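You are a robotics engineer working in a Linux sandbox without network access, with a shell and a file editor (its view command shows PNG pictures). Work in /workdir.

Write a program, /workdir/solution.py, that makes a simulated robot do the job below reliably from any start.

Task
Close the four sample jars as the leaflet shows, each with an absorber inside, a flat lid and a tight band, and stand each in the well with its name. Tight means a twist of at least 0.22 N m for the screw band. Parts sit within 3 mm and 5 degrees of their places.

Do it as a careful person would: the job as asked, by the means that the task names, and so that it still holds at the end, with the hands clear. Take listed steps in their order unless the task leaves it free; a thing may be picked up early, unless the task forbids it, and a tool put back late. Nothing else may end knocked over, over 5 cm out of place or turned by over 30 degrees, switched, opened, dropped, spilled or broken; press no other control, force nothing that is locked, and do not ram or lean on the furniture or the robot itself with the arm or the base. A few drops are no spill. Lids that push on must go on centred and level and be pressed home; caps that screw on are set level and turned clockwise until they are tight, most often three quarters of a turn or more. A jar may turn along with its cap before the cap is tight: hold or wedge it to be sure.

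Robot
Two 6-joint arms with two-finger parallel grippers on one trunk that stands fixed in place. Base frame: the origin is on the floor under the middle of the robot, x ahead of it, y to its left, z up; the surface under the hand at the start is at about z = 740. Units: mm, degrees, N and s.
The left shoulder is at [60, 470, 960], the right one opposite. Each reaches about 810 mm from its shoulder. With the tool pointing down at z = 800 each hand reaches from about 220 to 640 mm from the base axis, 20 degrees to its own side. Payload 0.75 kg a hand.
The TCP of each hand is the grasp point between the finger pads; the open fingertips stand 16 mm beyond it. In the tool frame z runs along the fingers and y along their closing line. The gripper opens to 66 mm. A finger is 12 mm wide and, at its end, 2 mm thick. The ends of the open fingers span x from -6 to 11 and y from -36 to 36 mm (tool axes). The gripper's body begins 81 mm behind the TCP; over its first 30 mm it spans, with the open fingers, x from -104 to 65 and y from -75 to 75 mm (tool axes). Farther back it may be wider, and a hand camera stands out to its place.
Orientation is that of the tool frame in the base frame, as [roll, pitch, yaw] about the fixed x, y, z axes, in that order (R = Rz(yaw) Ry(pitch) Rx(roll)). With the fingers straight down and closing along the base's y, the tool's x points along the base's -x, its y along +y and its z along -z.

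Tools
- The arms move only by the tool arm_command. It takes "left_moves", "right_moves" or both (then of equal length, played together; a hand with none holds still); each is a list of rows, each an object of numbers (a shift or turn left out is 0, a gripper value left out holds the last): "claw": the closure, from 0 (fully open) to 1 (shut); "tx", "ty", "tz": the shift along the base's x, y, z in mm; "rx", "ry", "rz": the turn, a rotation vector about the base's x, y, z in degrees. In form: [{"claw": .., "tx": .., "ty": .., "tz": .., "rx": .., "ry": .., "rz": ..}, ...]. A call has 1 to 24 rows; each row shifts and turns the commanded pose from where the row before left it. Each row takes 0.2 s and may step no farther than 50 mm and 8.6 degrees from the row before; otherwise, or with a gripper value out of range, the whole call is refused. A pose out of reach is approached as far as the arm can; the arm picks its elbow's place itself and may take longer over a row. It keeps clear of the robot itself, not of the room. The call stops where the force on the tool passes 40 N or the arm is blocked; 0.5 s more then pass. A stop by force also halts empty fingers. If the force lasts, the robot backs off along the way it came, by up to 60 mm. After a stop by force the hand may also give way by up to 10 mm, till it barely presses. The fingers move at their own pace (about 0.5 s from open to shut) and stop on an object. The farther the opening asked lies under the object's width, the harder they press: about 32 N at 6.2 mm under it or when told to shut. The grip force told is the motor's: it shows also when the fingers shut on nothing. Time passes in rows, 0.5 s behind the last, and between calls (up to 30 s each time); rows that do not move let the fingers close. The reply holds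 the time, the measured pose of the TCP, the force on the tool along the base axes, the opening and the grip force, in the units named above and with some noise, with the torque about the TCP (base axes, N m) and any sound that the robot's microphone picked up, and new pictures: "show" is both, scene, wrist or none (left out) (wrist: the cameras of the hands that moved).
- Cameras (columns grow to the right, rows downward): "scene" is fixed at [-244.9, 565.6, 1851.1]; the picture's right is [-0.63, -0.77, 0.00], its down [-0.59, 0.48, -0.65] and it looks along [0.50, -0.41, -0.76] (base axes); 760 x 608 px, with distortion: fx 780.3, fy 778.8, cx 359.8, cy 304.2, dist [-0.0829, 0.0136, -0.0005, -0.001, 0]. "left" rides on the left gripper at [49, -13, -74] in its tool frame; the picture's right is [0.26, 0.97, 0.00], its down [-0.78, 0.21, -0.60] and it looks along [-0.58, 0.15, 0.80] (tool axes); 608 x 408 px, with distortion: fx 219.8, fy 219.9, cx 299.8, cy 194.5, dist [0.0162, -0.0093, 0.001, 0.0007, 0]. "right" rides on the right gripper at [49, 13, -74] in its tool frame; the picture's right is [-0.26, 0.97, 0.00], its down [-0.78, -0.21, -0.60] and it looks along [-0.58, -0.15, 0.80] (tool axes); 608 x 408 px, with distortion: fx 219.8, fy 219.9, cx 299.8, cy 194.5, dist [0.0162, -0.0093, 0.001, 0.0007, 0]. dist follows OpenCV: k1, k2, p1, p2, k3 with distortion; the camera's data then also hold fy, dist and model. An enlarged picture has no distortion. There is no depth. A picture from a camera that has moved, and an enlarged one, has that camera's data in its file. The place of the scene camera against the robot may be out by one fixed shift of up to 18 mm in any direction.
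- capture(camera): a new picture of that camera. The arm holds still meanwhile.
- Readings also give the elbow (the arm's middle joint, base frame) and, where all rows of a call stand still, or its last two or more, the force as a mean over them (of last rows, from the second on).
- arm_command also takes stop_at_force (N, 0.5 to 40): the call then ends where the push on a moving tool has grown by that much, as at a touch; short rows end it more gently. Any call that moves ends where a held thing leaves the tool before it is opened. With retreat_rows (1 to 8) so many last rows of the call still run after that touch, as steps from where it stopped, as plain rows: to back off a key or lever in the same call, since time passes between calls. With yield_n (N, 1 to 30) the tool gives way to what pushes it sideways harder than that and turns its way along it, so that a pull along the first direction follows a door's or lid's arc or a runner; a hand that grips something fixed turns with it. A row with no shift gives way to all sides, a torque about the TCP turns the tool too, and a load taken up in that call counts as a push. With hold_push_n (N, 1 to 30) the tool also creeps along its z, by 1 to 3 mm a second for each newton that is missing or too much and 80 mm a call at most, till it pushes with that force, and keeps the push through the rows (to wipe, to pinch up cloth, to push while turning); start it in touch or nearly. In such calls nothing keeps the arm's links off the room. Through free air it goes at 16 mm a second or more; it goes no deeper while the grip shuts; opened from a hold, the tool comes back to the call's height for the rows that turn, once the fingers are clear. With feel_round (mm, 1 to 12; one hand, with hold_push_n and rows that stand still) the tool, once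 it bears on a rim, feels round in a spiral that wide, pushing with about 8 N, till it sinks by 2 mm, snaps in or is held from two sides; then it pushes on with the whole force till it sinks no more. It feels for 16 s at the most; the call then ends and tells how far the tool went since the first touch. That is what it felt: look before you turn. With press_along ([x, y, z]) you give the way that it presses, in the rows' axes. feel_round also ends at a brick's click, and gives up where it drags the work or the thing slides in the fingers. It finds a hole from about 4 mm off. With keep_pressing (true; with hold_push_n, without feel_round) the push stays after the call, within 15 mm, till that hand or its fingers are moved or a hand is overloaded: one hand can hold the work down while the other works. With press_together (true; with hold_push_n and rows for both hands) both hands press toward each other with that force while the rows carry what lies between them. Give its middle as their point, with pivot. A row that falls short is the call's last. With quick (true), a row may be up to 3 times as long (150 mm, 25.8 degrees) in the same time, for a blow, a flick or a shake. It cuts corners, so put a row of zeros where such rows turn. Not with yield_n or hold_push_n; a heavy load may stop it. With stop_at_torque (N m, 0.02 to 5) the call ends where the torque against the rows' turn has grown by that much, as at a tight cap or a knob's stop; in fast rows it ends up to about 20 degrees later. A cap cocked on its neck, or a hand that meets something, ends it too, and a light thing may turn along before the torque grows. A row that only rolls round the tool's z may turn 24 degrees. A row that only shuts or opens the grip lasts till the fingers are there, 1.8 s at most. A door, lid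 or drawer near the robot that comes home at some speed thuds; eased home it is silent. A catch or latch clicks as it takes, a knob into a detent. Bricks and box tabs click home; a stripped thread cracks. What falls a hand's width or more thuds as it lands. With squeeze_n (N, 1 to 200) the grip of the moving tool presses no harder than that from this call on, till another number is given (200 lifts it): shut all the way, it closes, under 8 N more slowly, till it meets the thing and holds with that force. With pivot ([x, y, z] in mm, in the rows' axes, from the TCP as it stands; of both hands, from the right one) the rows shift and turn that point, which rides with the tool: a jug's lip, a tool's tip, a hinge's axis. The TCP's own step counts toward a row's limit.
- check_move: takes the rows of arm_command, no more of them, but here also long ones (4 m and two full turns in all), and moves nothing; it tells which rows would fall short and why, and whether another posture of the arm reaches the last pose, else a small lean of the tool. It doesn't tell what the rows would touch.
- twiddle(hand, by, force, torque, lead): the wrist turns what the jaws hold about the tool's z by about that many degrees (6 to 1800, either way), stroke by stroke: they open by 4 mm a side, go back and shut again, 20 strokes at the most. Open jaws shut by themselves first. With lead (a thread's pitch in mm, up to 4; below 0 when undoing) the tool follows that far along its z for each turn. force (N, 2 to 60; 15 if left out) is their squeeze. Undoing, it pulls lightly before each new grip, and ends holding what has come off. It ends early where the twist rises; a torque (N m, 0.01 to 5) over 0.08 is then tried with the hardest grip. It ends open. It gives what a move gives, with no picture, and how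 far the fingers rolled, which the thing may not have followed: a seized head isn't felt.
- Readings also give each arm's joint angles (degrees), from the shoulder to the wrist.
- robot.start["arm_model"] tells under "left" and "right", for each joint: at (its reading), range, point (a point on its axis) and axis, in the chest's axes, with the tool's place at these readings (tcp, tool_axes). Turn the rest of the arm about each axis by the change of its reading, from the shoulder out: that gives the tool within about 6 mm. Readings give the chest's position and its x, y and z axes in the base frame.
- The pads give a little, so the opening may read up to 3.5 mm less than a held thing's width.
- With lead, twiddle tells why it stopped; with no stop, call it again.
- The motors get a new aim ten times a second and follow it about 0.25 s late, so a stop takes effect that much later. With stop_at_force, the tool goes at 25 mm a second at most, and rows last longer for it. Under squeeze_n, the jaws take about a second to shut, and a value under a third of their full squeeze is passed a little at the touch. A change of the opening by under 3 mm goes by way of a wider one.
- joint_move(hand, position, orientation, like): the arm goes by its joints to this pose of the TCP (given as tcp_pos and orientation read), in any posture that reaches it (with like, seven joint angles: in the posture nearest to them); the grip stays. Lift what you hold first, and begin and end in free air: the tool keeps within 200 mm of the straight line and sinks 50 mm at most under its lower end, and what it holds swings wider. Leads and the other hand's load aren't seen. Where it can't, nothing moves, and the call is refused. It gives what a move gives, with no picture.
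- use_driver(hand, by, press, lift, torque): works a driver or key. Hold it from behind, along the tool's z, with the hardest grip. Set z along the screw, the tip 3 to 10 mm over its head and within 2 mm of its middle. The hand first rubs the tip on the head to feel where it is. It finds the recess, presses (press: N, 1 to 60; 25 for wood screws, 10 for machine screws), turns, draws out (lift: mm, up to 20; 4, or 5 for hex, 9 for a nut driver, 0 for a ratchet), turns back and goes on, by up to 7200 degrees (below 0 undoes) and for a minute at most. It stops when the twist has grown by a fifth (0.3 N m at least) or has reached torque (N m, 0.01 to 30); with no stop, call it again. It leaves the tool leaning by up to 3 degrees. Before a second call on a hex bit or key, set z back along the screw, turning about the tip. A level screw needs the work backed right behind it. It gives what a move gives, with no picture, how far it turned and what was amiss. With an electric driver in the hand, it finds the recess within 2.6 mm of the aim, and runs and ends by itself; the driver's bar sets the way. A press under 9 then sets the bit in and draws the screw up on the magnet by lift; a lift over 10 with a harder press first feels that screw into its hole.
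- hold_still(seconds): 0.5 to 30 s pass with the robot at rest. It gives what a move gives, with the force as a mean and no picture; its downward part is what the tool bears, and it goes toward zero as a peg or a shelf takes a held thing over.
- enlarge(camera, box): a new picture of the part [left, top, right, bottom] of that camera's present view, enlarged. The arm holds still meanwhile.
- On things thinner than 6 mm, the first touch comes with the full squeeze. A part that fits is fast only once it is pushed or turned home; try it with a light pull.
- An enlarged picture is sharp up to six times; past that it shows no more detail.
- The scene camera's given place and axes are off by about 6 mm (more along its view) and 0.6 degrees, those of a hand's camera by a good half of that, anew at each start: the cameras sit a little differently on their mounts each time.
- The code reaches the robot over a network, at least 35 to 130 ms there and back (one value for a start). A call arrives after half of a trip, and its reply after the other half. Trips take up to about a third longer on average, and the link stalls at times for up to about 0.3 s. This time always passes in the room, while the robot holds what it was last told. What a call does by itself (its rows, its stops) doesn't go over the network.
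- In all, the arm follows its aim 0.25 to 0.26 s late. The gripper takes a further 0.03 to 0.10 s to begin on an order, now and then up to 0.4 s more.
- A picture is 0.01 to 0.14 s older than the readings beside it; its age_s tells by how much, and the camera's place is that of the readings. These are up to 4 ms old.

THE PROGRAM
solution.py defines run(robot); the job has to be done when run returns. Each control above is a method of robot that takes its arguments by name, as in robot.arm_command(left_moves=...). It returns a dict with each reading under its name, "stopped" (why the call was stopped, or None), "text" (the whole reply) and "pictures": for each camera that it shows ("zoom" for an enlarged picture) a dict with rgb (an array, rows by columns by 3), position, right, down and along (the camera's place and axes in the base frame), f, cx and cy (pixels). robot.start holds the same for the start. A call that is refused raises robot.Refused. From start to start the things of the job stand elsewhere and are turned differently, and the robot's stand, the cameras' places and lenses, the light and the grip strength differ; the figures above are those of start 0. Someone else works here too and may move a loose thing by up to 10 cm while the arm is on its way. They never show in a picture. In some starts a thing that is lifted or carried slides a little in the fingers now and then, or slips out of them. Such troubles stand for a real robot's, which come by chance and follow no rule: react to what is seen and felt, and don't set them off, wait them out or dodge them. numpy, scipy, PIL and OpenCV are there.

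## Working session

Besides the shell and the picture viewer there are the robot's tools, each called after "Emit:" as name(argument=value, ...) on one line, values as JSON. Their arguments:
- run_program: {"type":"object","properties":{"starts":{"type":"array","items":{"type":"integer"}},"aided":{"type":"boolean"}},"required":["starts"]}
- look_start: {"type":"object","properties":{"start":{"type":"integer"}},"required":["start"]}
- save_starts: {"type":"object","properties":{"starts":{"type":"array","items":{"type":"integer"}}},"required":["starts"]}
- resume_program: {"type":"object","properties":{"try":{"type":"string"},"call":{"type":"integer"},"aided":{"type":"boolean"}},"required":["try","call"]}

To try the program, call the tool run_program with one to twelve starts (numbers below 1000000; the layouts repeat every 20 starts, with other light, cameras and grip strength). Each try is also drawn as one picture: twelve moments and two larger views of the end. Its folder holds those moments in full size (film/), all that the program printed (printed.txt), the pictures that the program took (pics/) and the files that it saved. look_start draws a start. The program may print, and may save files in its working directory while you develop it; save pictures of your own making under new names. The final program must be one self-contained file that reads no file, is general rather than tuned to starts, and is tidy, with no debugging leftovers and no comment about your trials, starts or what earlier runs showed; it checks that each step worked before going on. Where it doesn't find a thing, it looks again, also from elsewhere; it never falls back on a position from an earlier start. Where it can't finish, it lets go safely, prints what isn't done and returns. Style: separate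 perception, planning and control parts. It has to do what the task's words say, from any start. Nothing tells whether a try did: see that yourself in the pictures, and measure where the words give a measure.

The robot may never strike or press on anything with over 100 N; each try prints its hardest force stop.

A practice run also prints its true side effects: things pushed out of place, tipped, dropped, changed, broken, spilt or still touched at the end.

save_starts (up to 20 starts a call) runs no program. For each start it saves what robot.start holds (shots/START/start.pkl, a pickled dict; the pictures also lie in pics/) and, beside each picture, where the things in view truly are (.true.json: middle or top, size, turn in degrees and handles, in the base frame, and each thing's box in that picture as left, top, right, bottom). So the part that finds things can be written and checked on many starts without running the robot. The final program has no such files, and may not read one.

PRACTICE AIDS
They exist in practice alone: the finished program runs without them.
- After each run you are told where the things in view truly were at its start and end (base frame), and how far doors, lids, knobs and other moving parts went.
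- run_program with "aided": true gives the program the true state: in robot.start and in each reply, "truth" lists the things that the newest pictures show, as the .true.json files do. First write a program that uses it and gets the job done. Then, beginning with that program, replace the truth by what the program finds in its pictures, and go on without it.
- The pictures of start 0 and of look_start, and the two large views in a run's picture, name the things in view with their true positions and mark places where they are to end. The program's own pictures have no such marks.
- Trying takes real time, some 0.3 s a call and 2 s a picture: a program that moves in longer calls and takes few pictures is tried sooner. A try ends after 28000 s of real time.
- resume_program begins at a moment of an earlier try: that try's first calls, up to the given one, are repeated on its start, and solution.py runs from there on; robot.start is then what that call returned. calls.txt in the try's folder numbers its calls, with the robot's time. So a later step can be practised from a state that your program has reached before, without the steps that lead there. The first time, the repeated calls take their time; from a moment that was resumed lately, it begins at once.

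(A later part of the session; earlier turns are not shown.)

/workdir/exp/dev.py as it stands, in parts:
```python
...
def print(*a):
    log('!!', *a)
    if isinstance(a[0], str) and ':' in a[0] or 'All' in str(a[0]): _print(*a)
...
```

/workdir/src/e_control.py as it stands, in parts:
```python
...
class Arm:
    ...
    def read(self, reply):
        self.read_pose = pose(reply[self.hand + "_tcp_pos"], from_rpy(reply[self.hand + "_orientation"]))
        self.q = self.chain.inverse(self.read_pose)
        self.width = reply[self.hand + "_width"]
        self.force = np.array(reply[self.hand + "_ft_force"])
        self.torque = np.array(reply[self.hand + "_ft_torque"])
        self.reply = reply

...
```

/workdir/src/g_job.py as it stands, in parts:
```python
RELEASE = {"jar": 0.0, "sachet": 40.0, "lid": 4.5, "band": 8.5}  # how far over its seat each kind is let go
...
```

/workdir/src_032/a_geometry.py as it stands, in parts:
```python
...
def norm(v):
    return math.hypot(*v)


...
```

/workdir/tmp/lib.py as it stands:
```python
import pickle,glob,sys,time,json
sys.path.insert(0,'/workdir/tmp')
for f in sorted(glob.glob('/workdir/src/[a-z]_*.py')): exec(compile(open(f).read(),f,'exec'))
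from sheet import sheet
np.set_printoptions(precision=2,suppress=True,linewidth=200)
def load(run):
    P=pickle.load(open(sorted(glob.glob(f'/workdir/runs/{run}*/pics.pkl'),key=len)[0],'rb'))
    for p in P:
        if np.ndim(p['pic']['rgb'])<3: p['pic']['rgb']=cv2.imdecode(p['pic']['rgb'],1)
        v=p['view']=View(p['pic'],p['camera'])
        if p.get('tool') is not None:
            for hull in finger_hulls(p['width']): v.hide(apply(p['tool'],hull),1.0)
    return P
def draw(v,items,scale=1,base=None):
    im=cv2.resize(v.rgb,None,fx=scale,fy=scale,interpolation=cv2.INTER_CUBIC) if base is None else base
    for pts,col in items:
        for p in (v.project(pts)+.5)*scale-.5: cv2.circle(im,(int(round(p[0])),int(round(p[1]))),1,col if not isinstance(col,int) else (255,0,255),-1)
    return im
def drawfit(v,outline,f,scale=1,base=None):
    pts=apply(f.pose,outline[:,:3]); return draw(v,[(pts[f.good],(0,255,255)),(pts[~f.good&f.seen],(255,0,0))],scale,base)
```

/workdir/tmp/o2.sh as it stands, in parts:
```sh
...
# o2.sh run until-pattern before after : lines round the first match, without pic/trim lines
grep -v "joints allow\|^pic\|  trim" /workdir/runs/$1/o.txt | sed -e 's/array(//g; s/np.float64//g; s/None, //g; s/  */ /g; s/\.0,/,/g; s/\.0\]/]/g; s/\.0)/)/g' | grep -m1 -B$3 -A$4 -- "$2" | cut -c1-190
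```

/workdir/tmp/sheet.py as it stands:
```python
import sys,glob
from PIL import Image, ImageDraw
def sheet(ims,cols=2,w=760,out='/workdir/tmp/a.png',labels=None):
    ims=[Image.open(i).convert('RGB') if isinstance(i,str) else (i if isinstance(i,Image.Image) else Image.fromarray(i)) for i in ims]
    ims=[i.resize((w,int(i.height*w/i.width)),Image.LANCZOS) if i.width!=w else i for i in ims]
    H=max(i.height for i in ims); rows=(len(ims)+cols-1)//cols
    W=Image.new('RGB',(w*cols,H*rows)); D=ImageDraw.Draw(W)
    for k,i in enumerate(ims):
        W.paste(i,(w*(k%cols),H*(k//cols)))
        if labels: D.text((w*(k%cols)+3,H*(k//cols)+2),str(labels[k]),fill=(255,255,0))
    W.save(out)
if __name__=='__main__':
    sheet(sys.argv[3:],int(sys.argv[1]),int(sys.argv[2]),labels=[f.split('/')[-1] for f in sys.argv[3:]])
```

```bash
cd /workdir; for s in 109 110 119 111 105; do echo == $s; grep -v "joints allow\|^pic" runs/035_start$s/o.txt | sed -e 's/array(//g; s/np.float64//g; s/None, //g; s/  */ /g; s/\.0,/,/g; s/\.0\]/]/g; s/\.0)/)/g' | awk '/^ held \(.(lid|band)/{buf=""} /trim|hoverlid/{buf=buf "\n" $0} /RELEASE right (lid|band)/{print buf; print; buf=""}' | grep -v '^$' | cut -c1-150 | head -30; done
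```

```text
== 109
 trim [-0.03 0.01 1.2 ] F [ 7.7 10.4 4.7]
 RELEASE right lid [416.62, 124.8, 816.12] tilt 0.1 TRUE ([418, 124, 812], -10, 0) ([419, 125, 779], -95, 0) [-1, -1, 33]
 trim [-0.21 -0.16 1.57] F [-3.3 -8.6 1.2]
 RELEASE right lid [324.99, 123.43, 816.08] tilt 0.5 TRUE ([327, 124, 812], -25, 0) ([327, 124, 779], -52, 0) [0, 0, 33]
 trim [-2.19 0.12 0.14] F [-0.8 -2. 1.9]
 RELEASE right lid [417.08, 38.26, 814.75] tilt 0.5 TRUE ([418, 38, 812], -24, 1) ([422, 38, 779], -54, 0) [-4, 0, 33]
 trim [-0.12 -0.15 1.08] F [ -9.7 -16.4 0.7]
 RELEASE right lid [327.65, 36.14, 815.59] tilt 0.6 TRUE ([329, 36, 813], -55, 1) ([329, 36, 779], 82, 0) [0, 0, 34]
 hoverlid ('lid', [417. , 125.5, 810.3]), 'tilt', 0.2, 'q', 0.95) moved [ 0.18 -0.09 0.11]
 trim [ 0.18 -0. -4.56] F [3.3 3.3 0.9]
 trim [-0.11 0.28 1.47] F [-5.4 -8.9 -0.9]
 trim [ 0.48 -0.03 3.93] F [-6.1 -8.9 -0.8]
 RELEASE right band [417.41, 125.37, 826.54] tilt 0.4 TRUE ([419, 125, 818], 93, 1) ([419, 125, 816], -11, 1) [0, 0, 2]
 hoverlid ('lid', [326. , 123.6, 811. ]), 'tilt', 0.2, 'q', 0.97) moved [ 0.02 -0.12 0.24]
 trim [-0.36 -0.11 -0.96] F [ 8.6 16.9 2.3]
 trim [-0.18 0.85 -2.57] F [ 5.1 11.1 3.7]
 trim [ 0.51 -0.3 0.43] F [0.2 0. 3.5]
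 trim [0.64 0.89 0.08] F [ 9. 18.3 5.3]
 RELEASE right band [326.59, 124.25, 820.21] tilt 1.0 TRUE ([328, 124, 813], -117, 8) ([327, 123, 807], -22, 0) [1, 1, 6]
 hoverlid ('lid', [328.1, 36.1, 810.4]), 'tilt', 0.1, 'q', 0.94) moved [0.16 0.13 0.35]
 trim [-0.22 -0.6 -0.48] F [-2.1 -6. -0.4]
 trim [-0.04 0.12 0.62] F [3.7 6.2 1.2]
 trim [-0.01 0.8 1.65] F [ -5.3 -11.4 -0.2]
 RELEASE right band [328.02, 36.45, 824.36] tilt 1.7 TRUE ([329, 37, 816], -173, 1) ([329, 36, 807], -55, 0) [0, 1, 9]
== 110
 trim [-0.85 0.45 0.66] F [6.8 6.4 1. ]
 RELEASE right band [419.15, -155.49, 770.64] tilt 0.4 TRUE ([419, -154, 764], -11, 1) ([506, -133, 766], -90, 0) [-87, -21, -2]
 trim [-1.56 0.47 0.07] F [-0.5 -2.1 1.9]
 RELEASE right lid [421.57, 120.18, 813.74] tilt 0.5 TRUE ([420, 120, 812], -29, 0) ([423, 121, 779], -40, 0) [-3, -1, 33]
 trim [-0.39 -0.07 2.23] F [-4. -8.6 3.9]
 RELEASE right lid [330.45, 128.44, 815.4] tilt 0.5 TRUE ([329, 128, 814], -90, 0) ([332, 129, 779], 62, 0) [-3, -1, 35]
 trim [-0.11 0.27 1.52] F [13.1 20.1 7. ]
 RELEASE right lid [414.34, 32.21, 815.24] tilt 0.8 TRUE ([413, 32, 813], -45, 1) ([413, 33, 779], 112, 1) [0, -1, 34]
 trim [-1.23 -0.12 1.73] F [ -8.4 -12.1 2.4]
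 RELEASE right lid [321.46, 41.96, 815.2] tilt 0.9 TRUE ([321, 42, 814], -59, 1) ([320, 42, 780], -129, 2) [1, 0, 34]
 hoverlid ('lid', [425.1, 120.6, 809.2]), 'tilt', 0.1, 'q', 0.82) moved [-0.1 -0.47 0.53]
 trim [-0.82 -1.04 -1.68] F [-12.1 -19.3 -1. ]
 trim [-0.17 0.29 -0.75] F [2.8 6.3 3.6]
 trim [0.03 0.53 0.85] F [ 9.9 12.4 2.7]
 trim [0.17 0.79 1.9 ] F [-1.4 -1.1 3.5]
 RELEASE right band [425.26, 121.16, 822.01] tilt 1.5 TRUE ([424, 121, 816], 94, 1) ([422, 120, 807], -32, 0) [2, 1, 9]
 hoverlid ('lid', [333.5, 129.7, 808.8]), 'tilt', 0.2, 'q', 0.96) moved [ 0.05 -0.36 0.43]
 trim [ 0.46 -0.71 -1.31] F [ -8.5 -20.2 1. ]
 trim [ 1.64 0.42 -0.69] F [ 8.4 15.6 5.4]
 trim [ 0.35 1.55 -0.27] F [ 6.2 14.4 5.2]
 trim [-0.01 0.4 0.92] F [ -8.1 -20.8 1.1]
 RELEASE right band [333.35, 129.92, 820.61] tilt 1.2 TRUE ([332, 130, 815], 36, 7) ([332, 128, 807], -79, 0) [0, 2, 8]
 hoverlid ('lid', [414.1, 32.3, 808.9]), 'tilt', 0.1, 'q', 0.95) moved [ 0.5 -0.26 0.07]
 trim [ 0.28 0.89 -3.92] F [ 6.6 11. 2.4]
 trim [-0.63 2.3 -0.22] F [-1.5 -2.7 1.1]
 trim [-0.41 0.26 0.88] F [-1.6 -1.9 1.1]
 trim [-0.25 0.22 -0.72] F [-0.4 -0.3 3.3]
 RELEASE right band [413.56, 32.38, 819.67] tilt 1.1 TRUE ([413, 33, 815], 129, 4) ([414, 31, 807], -47, 1) [-1, 2, 8]
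 trim [ 0.12 1.42 -0.5 ] F [0.3 1.3 0.9]
 RELEASE right band [420.3, -154.41, 769.41] tilt 1.8 TRUE ([413, 33, 809], 129, 0) ([413, 33, 807], -47, 0) [0, 0, 2]
== 119
 trim [-0.05 0.04 2.11] F [13.5 20.2 5.5]
 RELEASE right lid [420.07, 123.48, 816.82] tilt 0.9 TRUE ([416, 125, 814], -33, 1) ([418, 125, 779], 133, 0) [-2, 0, 35]
 trim [ 0.51 -0.59 1.76] F [ -4.5 -10.9 4.9]
 RELEASE right lid [328.18, 126.96, 816.66] tilt 0.7 TRUE ([326, 128, 813], -18, 1) ([324, 129, 779], 68, 0) [2, -1, 34]
 trim [ 0.15 -0.17 1.79] F [4.7 8.3 4.5]
 RELEASE right lid [417.1, 34.66, 815.55] tilt 0.6 TRUE ([414, 36, 813], -77, 0) ([415, 35, 780], 80, 2) [-1, 1, 33]
 trim [-0.18 0.05 0. ] F [ -8.5 -18.1 -1.6]
 RELEASE right lid [323.5, 38.23, 813.76] tilt 0.0 TRUE ([321, 39, 811], -52, 1) ([321, 39, 779], 137, 0) [0, 0, 32]
 hoverlid ('lid', [417.1, 34.3, 809.6]), 'tilt', 0.1, 'q', 0.95) moved [-0.38 -0.1 0.02]
 trim [-0.56 -1.08 -1.81] F [-6. -8.5 -1.7]
 trim [0.51 0.66 0.57] F [ 9.3 10.4 1.8]
 trim [ 0.69 0.54 -0.24] F [ 7.3 10.2 0.4]
 trim [1.21 0.37 0.67] F [-5.8 -6.2 -0.7]
 RELEASE right band [418.34, 34.57, 821.96] tilt 0.6 TRUE ([352, -154, 762], -20, 0) ([415, 35, 807], -73, 0) [-63, -189, -45]
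 trim [-1.12 0.44 -0.76] F [4. 3.2 0.5]
 RELEASE right band [354.98, -107.44, 769.2] tilt 1.0 TRUE ([355, -106, 763], -20, 1) ([321, 39, 807], -52, 0) [34, -145, -44]
 trim [-0.02 -1.17 -0.55] F [3.9 5.9 1.1]
 RELEASE right band [356.11, -109.02, 769.37] tilt 1.2 TRUE ([356, -107, 763], -20, 1) ([321, 39, 807], -52, 0) [35, -146, -44]
 trim [ 0.23 -1.52 -0.74] F [5.1 5.6 2.4]
 RELEASE right band [356.37, -109.44, 769.21] tilt 1.1 TRUE ([356, -108, 762], -20, 1) ([321, 39, 807], -52, 0) [35, -147, -45]
 trim [ 1.29 -0.67 -0.39] F [4.5 5.9 1.8]
 RELEASE right band [357.47, -108.53, 769.54] tilt 1.9 TRUE ([357, -107, 763], -19, 2) ([321, 39, 807], -52, 0) [36, -146, -44]
== 111
 trim [-0.22 0.14 1.05] F [ 7.4 15.3 4.3]
 RELEASE right lid [413.86, 119.92, 815.35] tilt 0.5 TRUE ([418, 121, 813], -21, 1) ([419, 122, 779], -177, 1) [-1, -1, 34]
 trim [-0.28 0.02 0.99] F [-1.3 0.5 1.7]
 RELEASE right lid [445.76, 35.34, 815.17] tilt 0.7 TRUE ([450, 36, 812], -95, 1) ([450, 36, 779], 59, 1) [0, 0, 33]
 trim [0.68 0.42 0.1 ] F [10.9 21.2 5.6]
 RELEASE right lid [333.14, 91.52, 814.38] tilt 0.5 TRUE ([337, 92, 812], -36, 0) ([337, 91, 779], -72, 0) [0, 1, 33]
 hoverlid ('lid', [416.4, 121.3, 809.3]), 'tilt', 0.1, 'q', 1) moved [ 0.1 -0.41 -0.08]
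 trim [0.92 0.65 4.59] F [-2.7 -3.7 1.6]
 trim [-0.51 -0.78 -3.32] F [7.1 9.8 3.1]
 trim [ 0.38 0.69 -0.56] F [6.3 9.4 2.5]
 trim [1.03 1.97 5.44] F [-12.7 -20.1 2.6]
 RELEASE right band [417.39, 123.42, 826.09] tilt 0.1 TRUE ([421, 125, 820], -131, 4) ([419, 121, 807], -16, 0) [2, 4, 13]
 hoverlid ('lid', [446. , 34. , 809.8]), 'tilt', 0.1, 'q', 0.95) moved [ 0.03 -0.25 0.3 ]
 trim [-0.08 -0.59 -0.81] F [-5.6 -5.9 -1. ]
 trim [-0.66 -0.86 -0.9 ] F [0.6 3. 1.4]
 trim [-0.18 -0.23 0.06] F [ 8.1 12.2 2.2]
 trim [-0.18 -0.66 -2.68] F [ 9.1 12.1 1.1]
 RELEASE right band [445.77, 33.38, 817.94] tilt 0.2 TRUE ([422, 130, 810], -133, 32) ([451, 35, 807], -98, 0) [-29, 95, 3]
 hoverlid ('lid', [333.9, 91.8, 809.3]), 'tilt', 0.1, 'q', 0.99) moved [-0.26 -1.39 0.47]
 trim [-0.14 -0.86 -1.15] F [2. 5.5 0. ]
 trim [ 0.45 1.12 -0.06] F [ 6.6 13. 2. ]
 trim [-0.56 0.49 0.77] F [-1.7 -2.7 1.1]
 trim [-0.93 -1.96 -3.2 ] F [ -6.7 -13.2 -0.4]
 RELEASE right band [333.06, 90.21, 816.74] tilt 0.4 TRUE ([338, 91, 810], 22, 3) ([337, 91, 807], -37, 0) [1, 0, 3]
== 105
 trim [-1.1 -0.23 0.88] F [ 8.1 6.3 -1.7]
 RELEASE right band [418.9, -204.26, 770.89] tilt 0.3 TRUE ([413, -209, 764], 133, 0) ([486, -136, 766], -90, 0) [-73, -73, -2]
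 trim [-0.19 -0.19 1.91] F [0.4 1.7 2.9]
 RELEASE right lid [407.47, 134.72, 815.26] tilt 0.5 TRUE ([403, 129, 813], -90, 0) ([404, 129, 779], 176, 0) [-1, 0, 34]
 trim [-0.49 -1.83 2.3 ] F [ -5.3 -13. 2.2]
 RELEASE right lid [320.38, 119.92, 815.14] tilt 0.5 TRUE ([316, 114, 813], -60, 1) ([317, 115, 780], -126, 1) [-1, -1, 33]
 trim [-0.01 -0. 0.42] F [3.9 5.1 2. ]
 RELEASE right lid [421.97, 43.34, 813.58] tilt 0.3 TRUE ([417, 38, 812], -75, 0) ([417, 37, 780], 161, 1) [0, 1, 32]
 trim [ 0.24 -0.09 0.37] F [4.5 8.9 0.3]
 RELEASE right lid [335.58, 31.2, 813.49] tilt 0.2 TRUE ([331, 26, 812], -39, 1) ([331, 26, 779], -12, 0) [0, 0, 33]
 hoverlid ('lid', [408.2, 134.8, 809.1]), 'tilt', 0.1, 'q', 0.93) moved [ 0.41 -0.21 0.07]
 trim [ 0.21 -0.36 -1.13] F [-4.7 -6.4 0.5]
 trim [ 1.28 -0.05 0.38] F [2.9 7.2 2.3]
 trim [ 0.15 -0.11 -0.05] F [0.7 1.6 1.5]
 trim [0.26 0.48 0.16] F [10.8 17.3 4.1]
 RELEASE right band [408.21, 135.02, 819.8] tilt 1.3 TRUE ([404, 129, 813], 72, 8) ([402, 128, 807], -90, 1) [2, 1, 6]
 hoverlid ('lid', [321.6, 121.9, 808.9]), 'tilt', 0.1, 'q', 0.97) moved [ 0.03 -0.37 -0.3 ]
 trim [ 0.03 -0.19 -0.23] F [ 3.5 11.2 3.1]
 trim [ 0.07 0.18 -2.66] F [ 6.3 15. 1.9]
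 trim [0.5 0.34 0.18] F [ 6. 16.9 0.6]
 trim [0.54 1.35 2.56] F [ 4.6 10.5 1.8]
 RELEASE right band [321.89, 123.14, 822.15] tilt 1.4 TRUE ([318, 118, 815], -98, 7) ([316, 114, 807], -60, 0) [2, 4, 8]
 hoverlid ('lid', [421.9, 43.5, 808.8]), 'tilt', 0, 'q', 0.91) moved [-0.18 -0.17 -0.21]
 trim [ 0.03 -0.14 -0.55] F [ 7.8 11.7 -0.2]
 trim [ 0.25 -1.43 0.48] F [-6.4 -8. -2.1]
 trim [0.59 1.34 0.32] F [ 9.2 15.2 4.7]
 trim [ 0.27 -0.27 1.13] F [-0.9 -1.9 1.6]
 RELEASE right band [422.1, 43.14, 822.38] tilt 0.8 TRUE ([418, 38, 816], -132, 1) ([417, 36, 807], -75, 0) [1, 2, 9]
 hoverlid ('lid', [335.7, 31.2, 808.7]), 'tilt', 0.1, 'q', 0.64) moved [-0.16 -0.32 0.27]
 trim [-0.08 0.01 -0.69] F [3.6 8.1 0.6]
```

```bash
cd /workdir/tmp; python - <<'E'
from lib import *
ims=[];labs=[]
for run,calls in (('115',(313,315,317,319,321,325)),('118',(374,376,378))):
    for c in calls:
        f=[g for g in glob.glob(f'/workdir/runs/035_start{run}/pics/{c:03d}_*.png')][0]
        ims.append(cv2.imread(f)[...,::-1]); labs.append(f'{run} {c}')
sheet(ims,3,600,labels=labs)
E
```

```text
Traceback (most recent call last):
  File "<stdin>", line 5, in <module>
IndexError: list index out of range
```

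View /workdir/tmp/a.png

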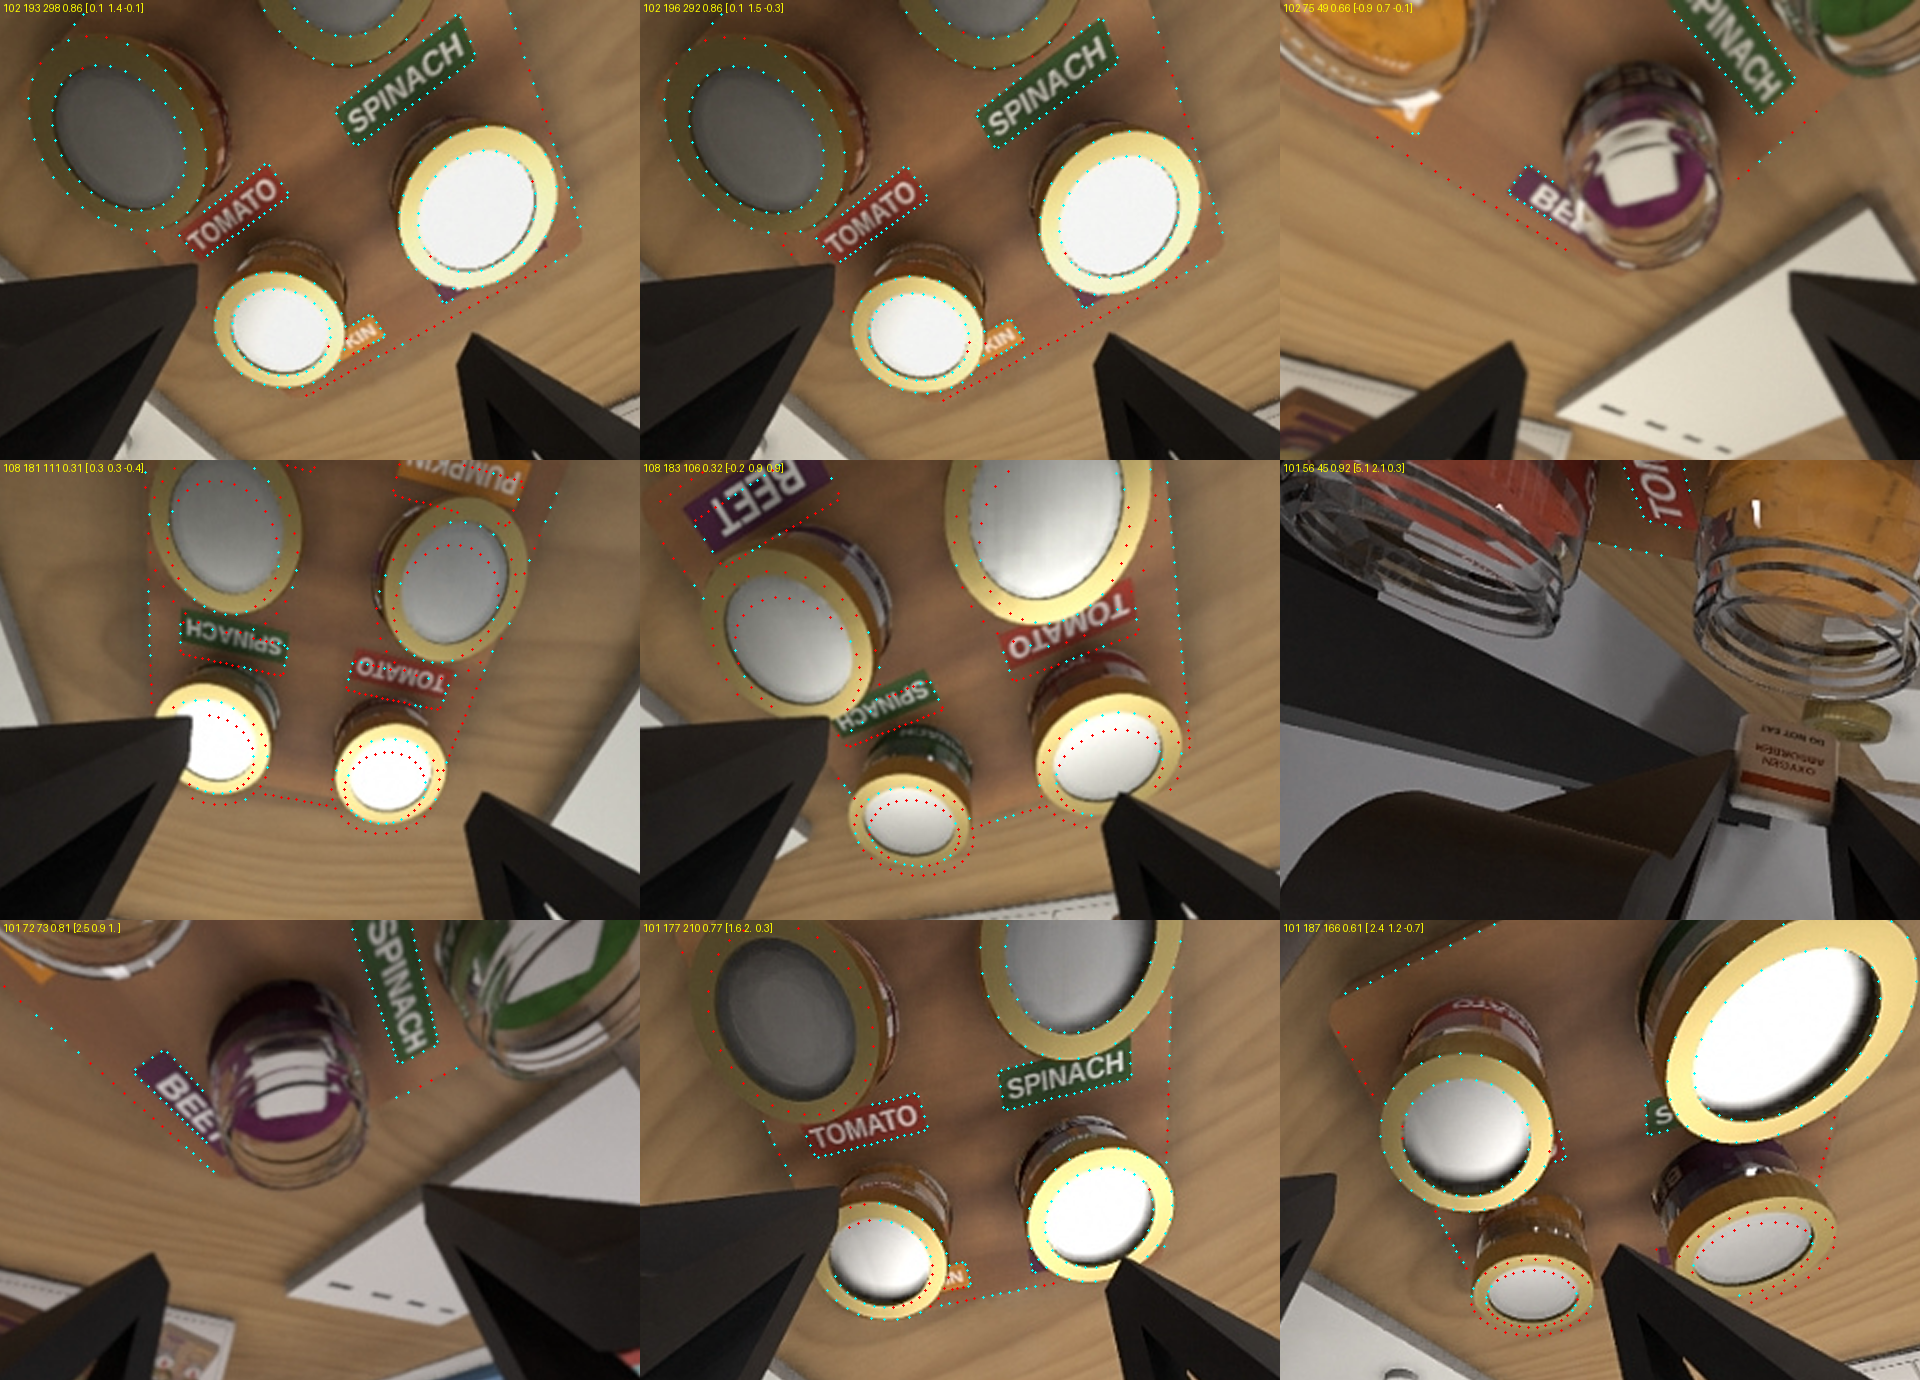

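```bash
cd /workdir; sed -n 440,452p runs/035_start109/calls.txt | cut -c1-300; cat > tmp/tr.py <<'E'
import re,sys,glob,numpy as np
np.set_printoptions(precision=2,suppress=True)
for pre in sys.argv[1:]:
    R={}
    for f in sorted(glob.glob(f'/workdir/runs/{pre}_*/o.txt')):
        L=open(f).read().split('\n')[:3000]; first=None; hand='l'
        for i,l in enumerate(L):
            if l.startswith('  held') or l.startswith('  refit'): first=None
            m=re.match(r'    trim \[(.*?)\]',l)
            if m and first is None: first=np.array(m[1].split(),float)
            m=re.match(r'  RELEASE (\w+) (lid|band)',l)
            if m and first is not None: R.setdefault((m[1],m[2]),[]).append(first)
    for k,v in R.items():
        v=np.array(v); h=np.linalg.norm(v[:,:2],axis=1); print(pre,k,len(v),'xy pct50/80/95',np.percentile(h,[50,80,95]),'z',np.percentile(v[:,2],[5,20,50,80,95]))
E
python tmp/tr.py 032 035; ls runs/035_start115/pics | awk -F_ '$1>305 && $1<330' | grep png
```

```text
440 745.3 s arm_command
441 746.5 s arm_command
442 747.8 s arm_command
443 749.0 s arm_command
444 750.0 s arm_command
445 752.4 s arm_command
446 754.0 s arm_command
447 754.0 s enlarge
448 754.1 s capture
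449 756.2 s arm_command
450 756.3 s enlarge
451 756.4 s capture
452 760.6 s arm_command
032 ('right', 'band') 37 xy pct50/80/95 [0.37 1.08 1.8 ] z [-3.3  -1.86 -0.51  0.69  2.71]
032 ('right', 'lid') 30 xy pct50/80/95 [0.25 0.5  1.08] z [-1.14 -0.29  0.27  1.2   2.49]
032 ('left', 'lid') 17 xy pct50/80/95 [0.25 0.47 1.17] z [-0.77 -0.32 -0.08  0.48  2.04]
032 ('left', 'band') 24 xy pct50/80/95 [0.32 0.66 1.48] z [-1.09 -0.48  0.12  0.67  1.13]
035 ('right', 'band') 43 xy pct50/80/95 [0.82 1.17 1.45] z [-2.59 -1.14 -0.48  0.58  3.34]
035 ('right', 'lid') 37 xy pct50/80/95 [0.27 0.74 1.68] z [-0.6   0.07  0.99  1.78  2.24]
035 ('left', 'band') 4 xy pct50/80/95 [0.7  1.23 1.6 ] z [-0.7  -0.62 -0.35  0.22  0.66]
313_left.png
321_zoom.png
323_zoom.png
328_zoom.png
```

```bash
cd /workdir; ls exp; head -c 2500 exp/e20.py 2>/dev/null; cat src/c_calibration.py
```

```text
base.py
common.py
dev.py
e1.py
e10.py
e11.py
e12.py
e13.py
e14.py
e15.py
e16.py
e17.py
e18.py
e19.py
e2.py
e20.py
e21.py
e22.py
e3.py
e4.py
e5.py
e6.py
e7.py
e8.py
e9.py
fit.py
vis.py
def run(robot):
    (el,er),Hd=pickle.load(open('/workdir/runs/024_start16/cal.pkl','rb'))
    x=resumed(robot,16,el,er)
    try: go(x,robot)
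    finally: x.save()
def go(x,robot):
    L,R=x.arms['left'],x.arms['right']; G,down,tr=x.G,x.down,x.tr
    p=np.array([399,68,766.]); L.move(gazing(L.body,p,tool_axes(bearing(L.body,p),0),230)); v=x.look(L,tag='holder'); f=find_holder(v,p,30,[-96,-90,-84],.5); Hd=f.pose; x.log(f.position,f.support); tr('holder',p)
    w=apply(Hd,[*WELLS['beet'],0]); w[2]=766
    p=x.locate(L,'beet',(308,423,772),O_JAR,3,lean=-10)
    T=G(L,(p[0],p[1],740+46)); down(L,T,'at jar',0); L.grip(0); x.rep(L,'grip')
    L.slide(shifted(T,[0,0,90]),step=15); x.zoom(L,p+[0,0,90],45,'jar held'); x.look(L,tag='jar held'); tr('beet',p); x.log(L.pose[:3,3])
    for off in [(0,0),(1.5,0),(0,2.5),(-2.5,0),(0,-3.5),(3.5,3.5)]:
        T=G(L,(w[0]+off[0],w[1]+off[1],766+46+5)); x.log('OFF',off); down(L,T,'over well',20); x.log(L.trim(np.zeros(3),T[:3,3],0.5)); x.look(L,tag='over'); t=tr('beet',w); h=tr('holder',w)
        x.log('   true offset',np.array(t['centre'])-apply(pose(h['centre'],rot_z(h['yaw'])),[*WELLS['beet'],0]))
        for dz in(8,16):
            L.slide(shifted(T,[0,0,-dz]),step=3,learn=False); x.log(' in',dz,L.pose[:3,3]-T[:3,3],L.force)
        if L.pose[2,3]>T[2,3]-9:
            x.cmd(L,'arm_command',left_moves=[{'tz':0}]*4,hold_push_n=8,feel_round=5); x.log(L.pose[:3,3]-T[:3,3])
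        x.look(L,tag='in'); tr('beet',w); tr('holder',w)
        L.send([shifted(L.aim,[0,0,k]) for k in(5,10,20,30,45)],rest=1); L.aim_known=False
    x.park(L)


# ===================================================================== calibration


class Body:
    """An arm as it truly is: its chain, the offsets of its joint readings, and its camera's mount."""

    SPREAD = np.r_[1.5, 1.0, 1.0, 4.0, 1.5, 4.0, [4.0] * 3, [0.3] * 3]

    def __init__(self, start, hand):
        self.chain = Chain(start, hand)
        self.lens = View(start["pictures"][hand], np.eye(4))
        tool = pose(start[hand + "_tcp_pos"], from_rpy(start[hand + "_orientation"]))
        self.stated_mount = inv(tool) @ stated_camera(start["pictures"][hand])
        self.set(np.zeros(12))

    def set(self, errors):
        self.errors, self.offsets = errors, errors[:6]
        self.mount = pose(self.stated_mount[:3, 3] + errors[6:9], rot(errors[9:]) @ self.stated_mount[:3, :3])

    def tool(self, q):
        return self.chain.forward(q + self.offsets)

    def camera(self, q):
        return self.tool(q) @ self.mount

    def joints(self, T):
        return self.chain.inverse(T) - self.offsets


class Calibration:
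    """Fits both bodies, and the holder's place, to sightings of the holder and of the fingertips."""

    def __init__(self, bodies):
        self.bodies = bodies
        self.sightings, self.fingertips, self.places = [], [], []

    def holder(self, place=-1):
        x, y, yaw = self.places[place]
        return pose((x, y, HOLDER_Z), rot_z(yaw))

    def add_fingertips(self, hand, view, tips):
        self.fingertips.append((hand, view.local(tips)))

    def add_holder(self, hand, q, view, fit, moved):
        """moved: the holder does not stand where it stood at the sighting before."""
        if moved or not self.places:
            self.places.append(np.r_[fit.position[:2], azimuth(fit.pose[:3, 0])])
        floor = np.diag([0.3] * 3 + [0.08] * 3) ** 2
        whiten = np.linalg.cholesky(np.linalg.inv(np.linalg.inv(fit.information + 1e-4 * np.eye(6)) + floor)).T
        self.sightings.append((hand, q, inv(view.camera) @ fit.pose, whiten, len(self.places) - 1))

    def residuals(self, x):
        for k, hand in enumerate(HANDS):
            self.bodies[hand].set(x[12 * k:12 * k + 12])
        self.places = list(x[24:].reshape(-1, 3))
        parts = [x[:24] / np.tile(Body.SPREAD, 2)]
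        for hand, tips in self.fingertips:
            parts.append((apply(self.bodies[hand].mount, tips) - [0, 0, TIP_Z]) / [0.25, 0.2, 0.4])
        for hand, q, relative, whiten, place in self.sightings:
            seen, holder = self.bodies[hand].camera(q) @ relative, self.holder(place)
            parts.append(whiten @ np.r_[seen[:3, 3] - holder[:3, 3], rotvec(seen[:3, :3] @ holder[:3, :3].T)])
        return np.concatenate(parts)

    def solve(self):
        """Fit all; gives each holder sighting's misfit in units of its expected error."""
        x = np.concatenate([self.bodies[hand].errors for hand in HANDS] + self.places)
        x = least_squares(self.residuals, x, loss="soft_l1", f_scale=2.0, x_scale="jac", max_nfev=25).x
        misfit = self.residuals(x)[24 + 3 * len(self.fingertips):]
        return np.sqrt((misfit.reshape(-1, 6) ** 2).mean(1))
```

```bash
cd /workdir; ls; wc -l src/*; cat mk.sh
```

```text
exp
mk.sh
pics
runs
shots
solution.py
src
src_029
src_032
start0
tmp
  165 src/a_geometry.py
  249 src/b_perception.py
  376 src/b_things.py
   54 src/b_ztable.py
   71 src/c_calibration.py
  277 src/d_planning.py
  229 src/e_control.py
  202 src/f_scout.py
  360 src/g_job.py
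 1983 total
#!/bin/bash
# ./mk.sh -> final file; ./mk.sh dev [more] -> with development hooks
cd /workdir; cat src/[a-g]_*.py > solution.py; for e in "$@"; do cat exp/$e.py >> solution.py; done; python -c "import ast;ast.parse(open('solution.py').read())"; python -m pyflakes solution.py 2>/dev/null | head
```

```bash
cd /workdir; cat src/e_control.py
```

```text
# ========================================================================= control

# How far the aim must lead each joint to turn it down (row 0) or up (row 1) against friction and
# sag, with the wrist 500 mm out, and what each further mm adds.
LEAD = np.array([[-0.13, -2.62, -0.8, -0.15, -0.08, -0.2], [0.13, -0.2, -0.28, 0.15, 0.28, 0.27]])
LEAD_GROWTH = np.array([[0, -0.0043, -0.0004, 0, 0, 0], [0, -0.0013, -0.002, 0, 0, 0]])


class Setback(Exception):
    """Something went wrong that another try may mend."""


class Arm:
    """One arm. Poses given to it and told by it are true poses in the base frame."""

    def __init__(self, robot, hand, body):
        self.robot, self.hand, self.body, self.chain = robot, hand, body, body.chain
        self.bias, self.way = np.zeros(6), np.zeros(6, int)
        self.read(robot.start)
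        self.aim, self.aim_known = self.read_pose, False
        self.held = None  # the thing between the fingers, in the tool frame
        self.opening = OPEN  # how far the fingers were last opened

    def read(self, reply):
        self.read_pose = pose(reply[self.hand + "_tcp_pos"], from_rpy(reply[self.hand + "_orientation"]))
        self.q = self.chain.inverse(self.read_pose)
        self.width = reply[self.hand + "_width"]
        self.force = np.array(reply[self.hand + "_ft_force"])
        self.torque = np.array(reply[self.hand + "_ft_torque"])
        self.reply = reply

    def call(self, control, **arguments):
        try:
            return getattr(self.robot, control)(**arguments)
        except self.robot.Refused as refusal:
            raise Setback(f"{control} was refused: {refusal}") from None

    @property
    def pose(self):
        return self.body.tool(self.q)

    def leads(self, q):
        wrist = apply(self.chain.forward(q), self.chain.wrist_in_tool) - self.chain.shoulder
        return LEAD + LEAD_GROWTH * (norm(wrist[:2]) - 500) + self.bias

    def reset_aim(self):
        """Set the robot's commanded pose outright, which rows alone only shift. In free air only."""
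        self.aim = self.chain.forward(self.q + self.leads(self.q).mean(0))
        self.read(self.call("joint_move", hand=self.hand, position=self.aim[:3, 3].tolist(),
                            orientation=to_rpy(self.aim[:3, :3]).tolist(), like=np.insert(self.q, 2, 0).tolist()))
        self.aim_known = True

    def send(self, aims, width=None, rest=0, **options):
        """Play a list of aims (poses as read), then rest rows."""
        rows, last = [], self.aim
        for aim in aims:
            shift, turn = aim[:3, 3] - last[:3, 3], rotvec(aim[:3, :3] @ last[:3, :3].T)
            parts = int(max(norm(shift) / 48, norm(turn) / 8.4)) + 1
            step = np.r_[shift, turn] / parts
            rows += [dict(zip(("tx", "ty", "tz", "rx", "ry", "rz"), step.tolist())) for _ in range(parts)]
            last = aim
        rows += [{"tz": 0.0} for _ in range(rest)]
        if width is not None:
            rows[0]["claw"] = float(np.clip(1 - width / OPEN, 0, 1))
        for first in range(0, len(rows), 24):
            self.read(self.call("arm_command", **{self.hand + "_moves": rows[first:first + 24]}, **options))
            if self.reply["stopped"]:
                self.aim, self.aim_known = self.read_pose, False
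                raise Setback(f"the {self.hand} arm stopped: {self.reply['stopped']}")
        self.aim = last

    def follow(self, path, learn=True):
        """Take the joints along path, the aim leading each by its friction."""
        path = np.vstack([self.q, path])
        aims, stands = [], self.q.copy()
        for k in range(1, len(path)):
            ahead = path[min(k + 1, len(path) - 1)] - stands
            moves = np.abs(ahead) > 0.04
            self.way = np.where(moves, np.sign(ahead), self.way).astype(int)
            stands = np.where(moves, path[k], stands)
            down, up = self.leads(path[k])
            aims.append(self.chain.forward(path[k] + (up + down) / 2 + self.way * (up - down) / 2))
        self.send(aims, rest=1)
        if learn:
            self.bias += 0.25 * np.clip(path[-1] - self.q, -0.5, 0.5)

    @staticmethod
    def eased(rows):
        """Fractions of the way for each row, slow at both ends."""
        speeds = np.minimum(1.0, np.minimum(np.arange(1, rows + 3), np.arange(rows + 2, 0, -1)) / 3.0)
        return np.cumsum(speeds) / speeds.sum()

    def move(self, target, step=35.0):
        """Go to target through free air by the joints, about step mm a row."""
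        if not self.aim_known:
            self.reset_aim()
        goal = self.body.joints(target)
        rows = max(norm(target[:3, 3] - self.pose[:3, 3]) / step, np.abs(goal - self.q).max() / 7.0)
        self.follow([self.q + f * (goal - self.q) for f in self.eased(int(rows) + 1)])

    def slide(self, target, step=8.0, learn=True):
        """Go to target in a straight line, about step mm a row. learn: nothing is touched on the way."""
        now = self.pose
        shift, turn = target[:3, 3] - now[:3, 3], rotvec(target[:3, :3] @ now[:3, :3].T)
        fractions = self.eased(int(max(norm(shift) / step, norm(turn) / 5.0)) + 1)
        self.follow([self.body.joints(pose(now[:3, 3] + f * shift, rot(f * turn) @ now[:3, :3])) for f in fractions], learn)

    def rise(self, height):
        """Draw the hand straight up from whatever it is at."""
        if self.aim_known:
            self.slide(drawn_in(self.body, shifted(self.pose, height * UP), 598.0), learn=False)
        else:
            self.send([shifted(self.aim, height * UP * k / 8) for k in range(1, 9)], rest=1)
            self.reset_aim()

    def travel(self, goal, relief):
        """Go to goal over everything on the table."""
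        solid = np.vstack([hand_points(self.width)] + ([self.held.hull()] if self.held else []))
        route = plan_route(self.body, relief, self.pose, goal, solid)
        if not self.aim_known:
            self.reset_aim()
        if norm((route[0] - self.pose)[:3, 3]) > 4:
            self.slide(route[0], step=20.0)
        for T in route[1:]:
            self.move(T)
        if route[-1] is not goal:
            self.slide(goal, step=15.0)

    def creep(self, change):
        """Add change to the joints' aims in rows so short that the arm does not shake."""
        down, up = self.leads(self.q)
        way = np.where(change != 0, np.sign(change), self.way).astype(int)
        start = self.chain.inverse(self.aim)
        change = change + 0.4 * (way - self.way) * (up - down)
        rows = int(norm(self.chain.forward(start + change)[:3, 3] - self.aim[:3, 3]) / 0.5) + 1
        self.way = way
        self.send([self.chain.forward(start + change * k / rows) for k in range(1, rows + 1)])

    def slopes(self, point):
        """How far a point of the tool moves for a degree of each joint."""
        return np.transpose([apply(self.body.tool(self.q + turn), point) for turn in np.eye(6) * 0.01]
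                            - apply(self.pose, point)) / 0.01

    def settle(self):
        """Take the lead off the shoulder, so that friction holds it while other joints move."""
        if self.way[1]:
            self.send([self.chain.forward(self.chain.inverse(self.aim) - [0, 0.8 * self.way[1], 0, 0, 0, 0])])
            self.way[1] = 0

    def trim(self, point, goal, within=0.5, tries=6, tall=np.inf):
        """Bring a point of the tool to within mm of goal across and tall mm in height, without the shoulder."""
        allowed = abs(goal[2] - apply(self.pose, point)[2]) + 4.0  # so as not to press on and on
        for _ in range(tries):
            error = goal - apply(self.pose, point)
            joints = [0, 2, 4] if abs(error[2]) > tall and allowed > 0 else [0, 4]
            if norm(error[:2]) < within and len(joints) == 2:
                break
            slopes, change = self.slopes(point)[:len(joints), joints], np.zeros(6)
            turns = np.linalg.solve(slopes.T @ slopes + 0.3 * np.eye(len(joints)), slopes.T @ error[:len(joints)])
            change[joints] = 0.85 * turns * (np.abs(turns) * np.linalg.norm(slopes, axis=0) > 0.5 * within)
            allowed -= 0.85 * abs(error[2]) * (len(joints) == 3)
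            self.creep(change)

    def approach(self, T, point=(0, 0, 0), within=0.8, tall=0.8, back=4 * UP):
        """Come to T from a little way back, with a point of the tool as exactly placed as asked."""
        self.slide(shifted(T, back), step=4.0, learn=False)
        self.settle()
        self.trim(np.asarray(point, float), apply(T, point), within, 9, tall)

    def sink(self, point, goal, within=0.45):
        """Let a point of the tool down to goal in short steps, keeping it over goal. False if it is held up."""
        lag = 0.0
        while lag < 5:
            height = apply(self.pose, point)[2] - goal[2]
            if height < 0.5:
                return True
            self.trim(point, goal, within, tries=3)
            step = min(height + 0.3, 2.0)
            change = self.body.joints(shifted(self.pose, -step * UP)) - self.q
            self.creep(change * (np.abs(change) > 0.02))
            lag = max(0.0, lag + step - height + apply(self.pose, point)[2] - goal[2])
        return False

    def feel_round(self, width):
        """Press down and feel in a spiral for the way in."""
        self.read(self.call("arm_command", **{self.hand + "_moves": [{"tz": 0.0}] * 4}, hold_push_n=6,
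                            feel_round=width, press_along=(-UP).tolist()))
        self.aim, self.aim_known = self.read_pose, False

    def screw(self, angle, step, push, torque):
        """Bear down with push and turn the last joint clockwise, step degrees a row. True if it meets that torque."""
        row = dict(zip(("rx", "ry", "rz"), (step * self.aim[:3, 2]).tolist()))
        top, self.aim_known = self.pose[2, 3], False
        for rows in range(int(angle / step), 0, -18):
            self.read(self.call("arm_command", **{self.hand + "_moves": [row] * min(rows, 18)},
                                hold_push_n=push, stop_at_torque=torque))
            self.aim, slid = self.read_pose, top - self.pose[2, 3]
            if self.reply["stopped"] or slid > 12:
                break
        return "torque grew" in (self.reply["stopped"] or "") and slid < 25

    def grip(self, width, **options):
        self.opening = width or self.opening
        self.send([], width=width, rest=1, **options)
        return self.width

    def look(self, target=None, half=None):
        """A picture from the hand's camera, with the fingers marked; with half, enlarged to so many mm round target."""
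        lens, camera = self.body.lens, self.body.camera(self.q)
        if half is None:
            reply = self.call("capture", camera=self.hand)
        else:
            local = apply(inv(camera), target)
            size = np.minimum(half * lens.focal[0] / max(local[2], 30.0) * lens.size / lens.size[1], lens.size / 2 - 1)
            middle = np.clip(lens.project(local), size, lens.size - 1 - size)
            reply = self.call("enlarge", camera=self.hand, box=np.r_[middle - size, middle + size].astype(int).tolist())
        picture = next(iter(reply["pictures"].values()))
        view = View(picture, self.body.camera(self.q) @ inv(self.read_pose @ self.body.stated_mount) @ stated_camera(picture))
        for hull in finger_hulls(self.width):
            view.hide(apply(self.pose, hull), 1.0)
        return view

    def past_load(self, view):
        """The picture just taken, with what the hand holds marked as hiding the rest."""
        if self.held:
            hide_thing(view, self.held.at(self.pose @ self.held.pose))
        return view
```

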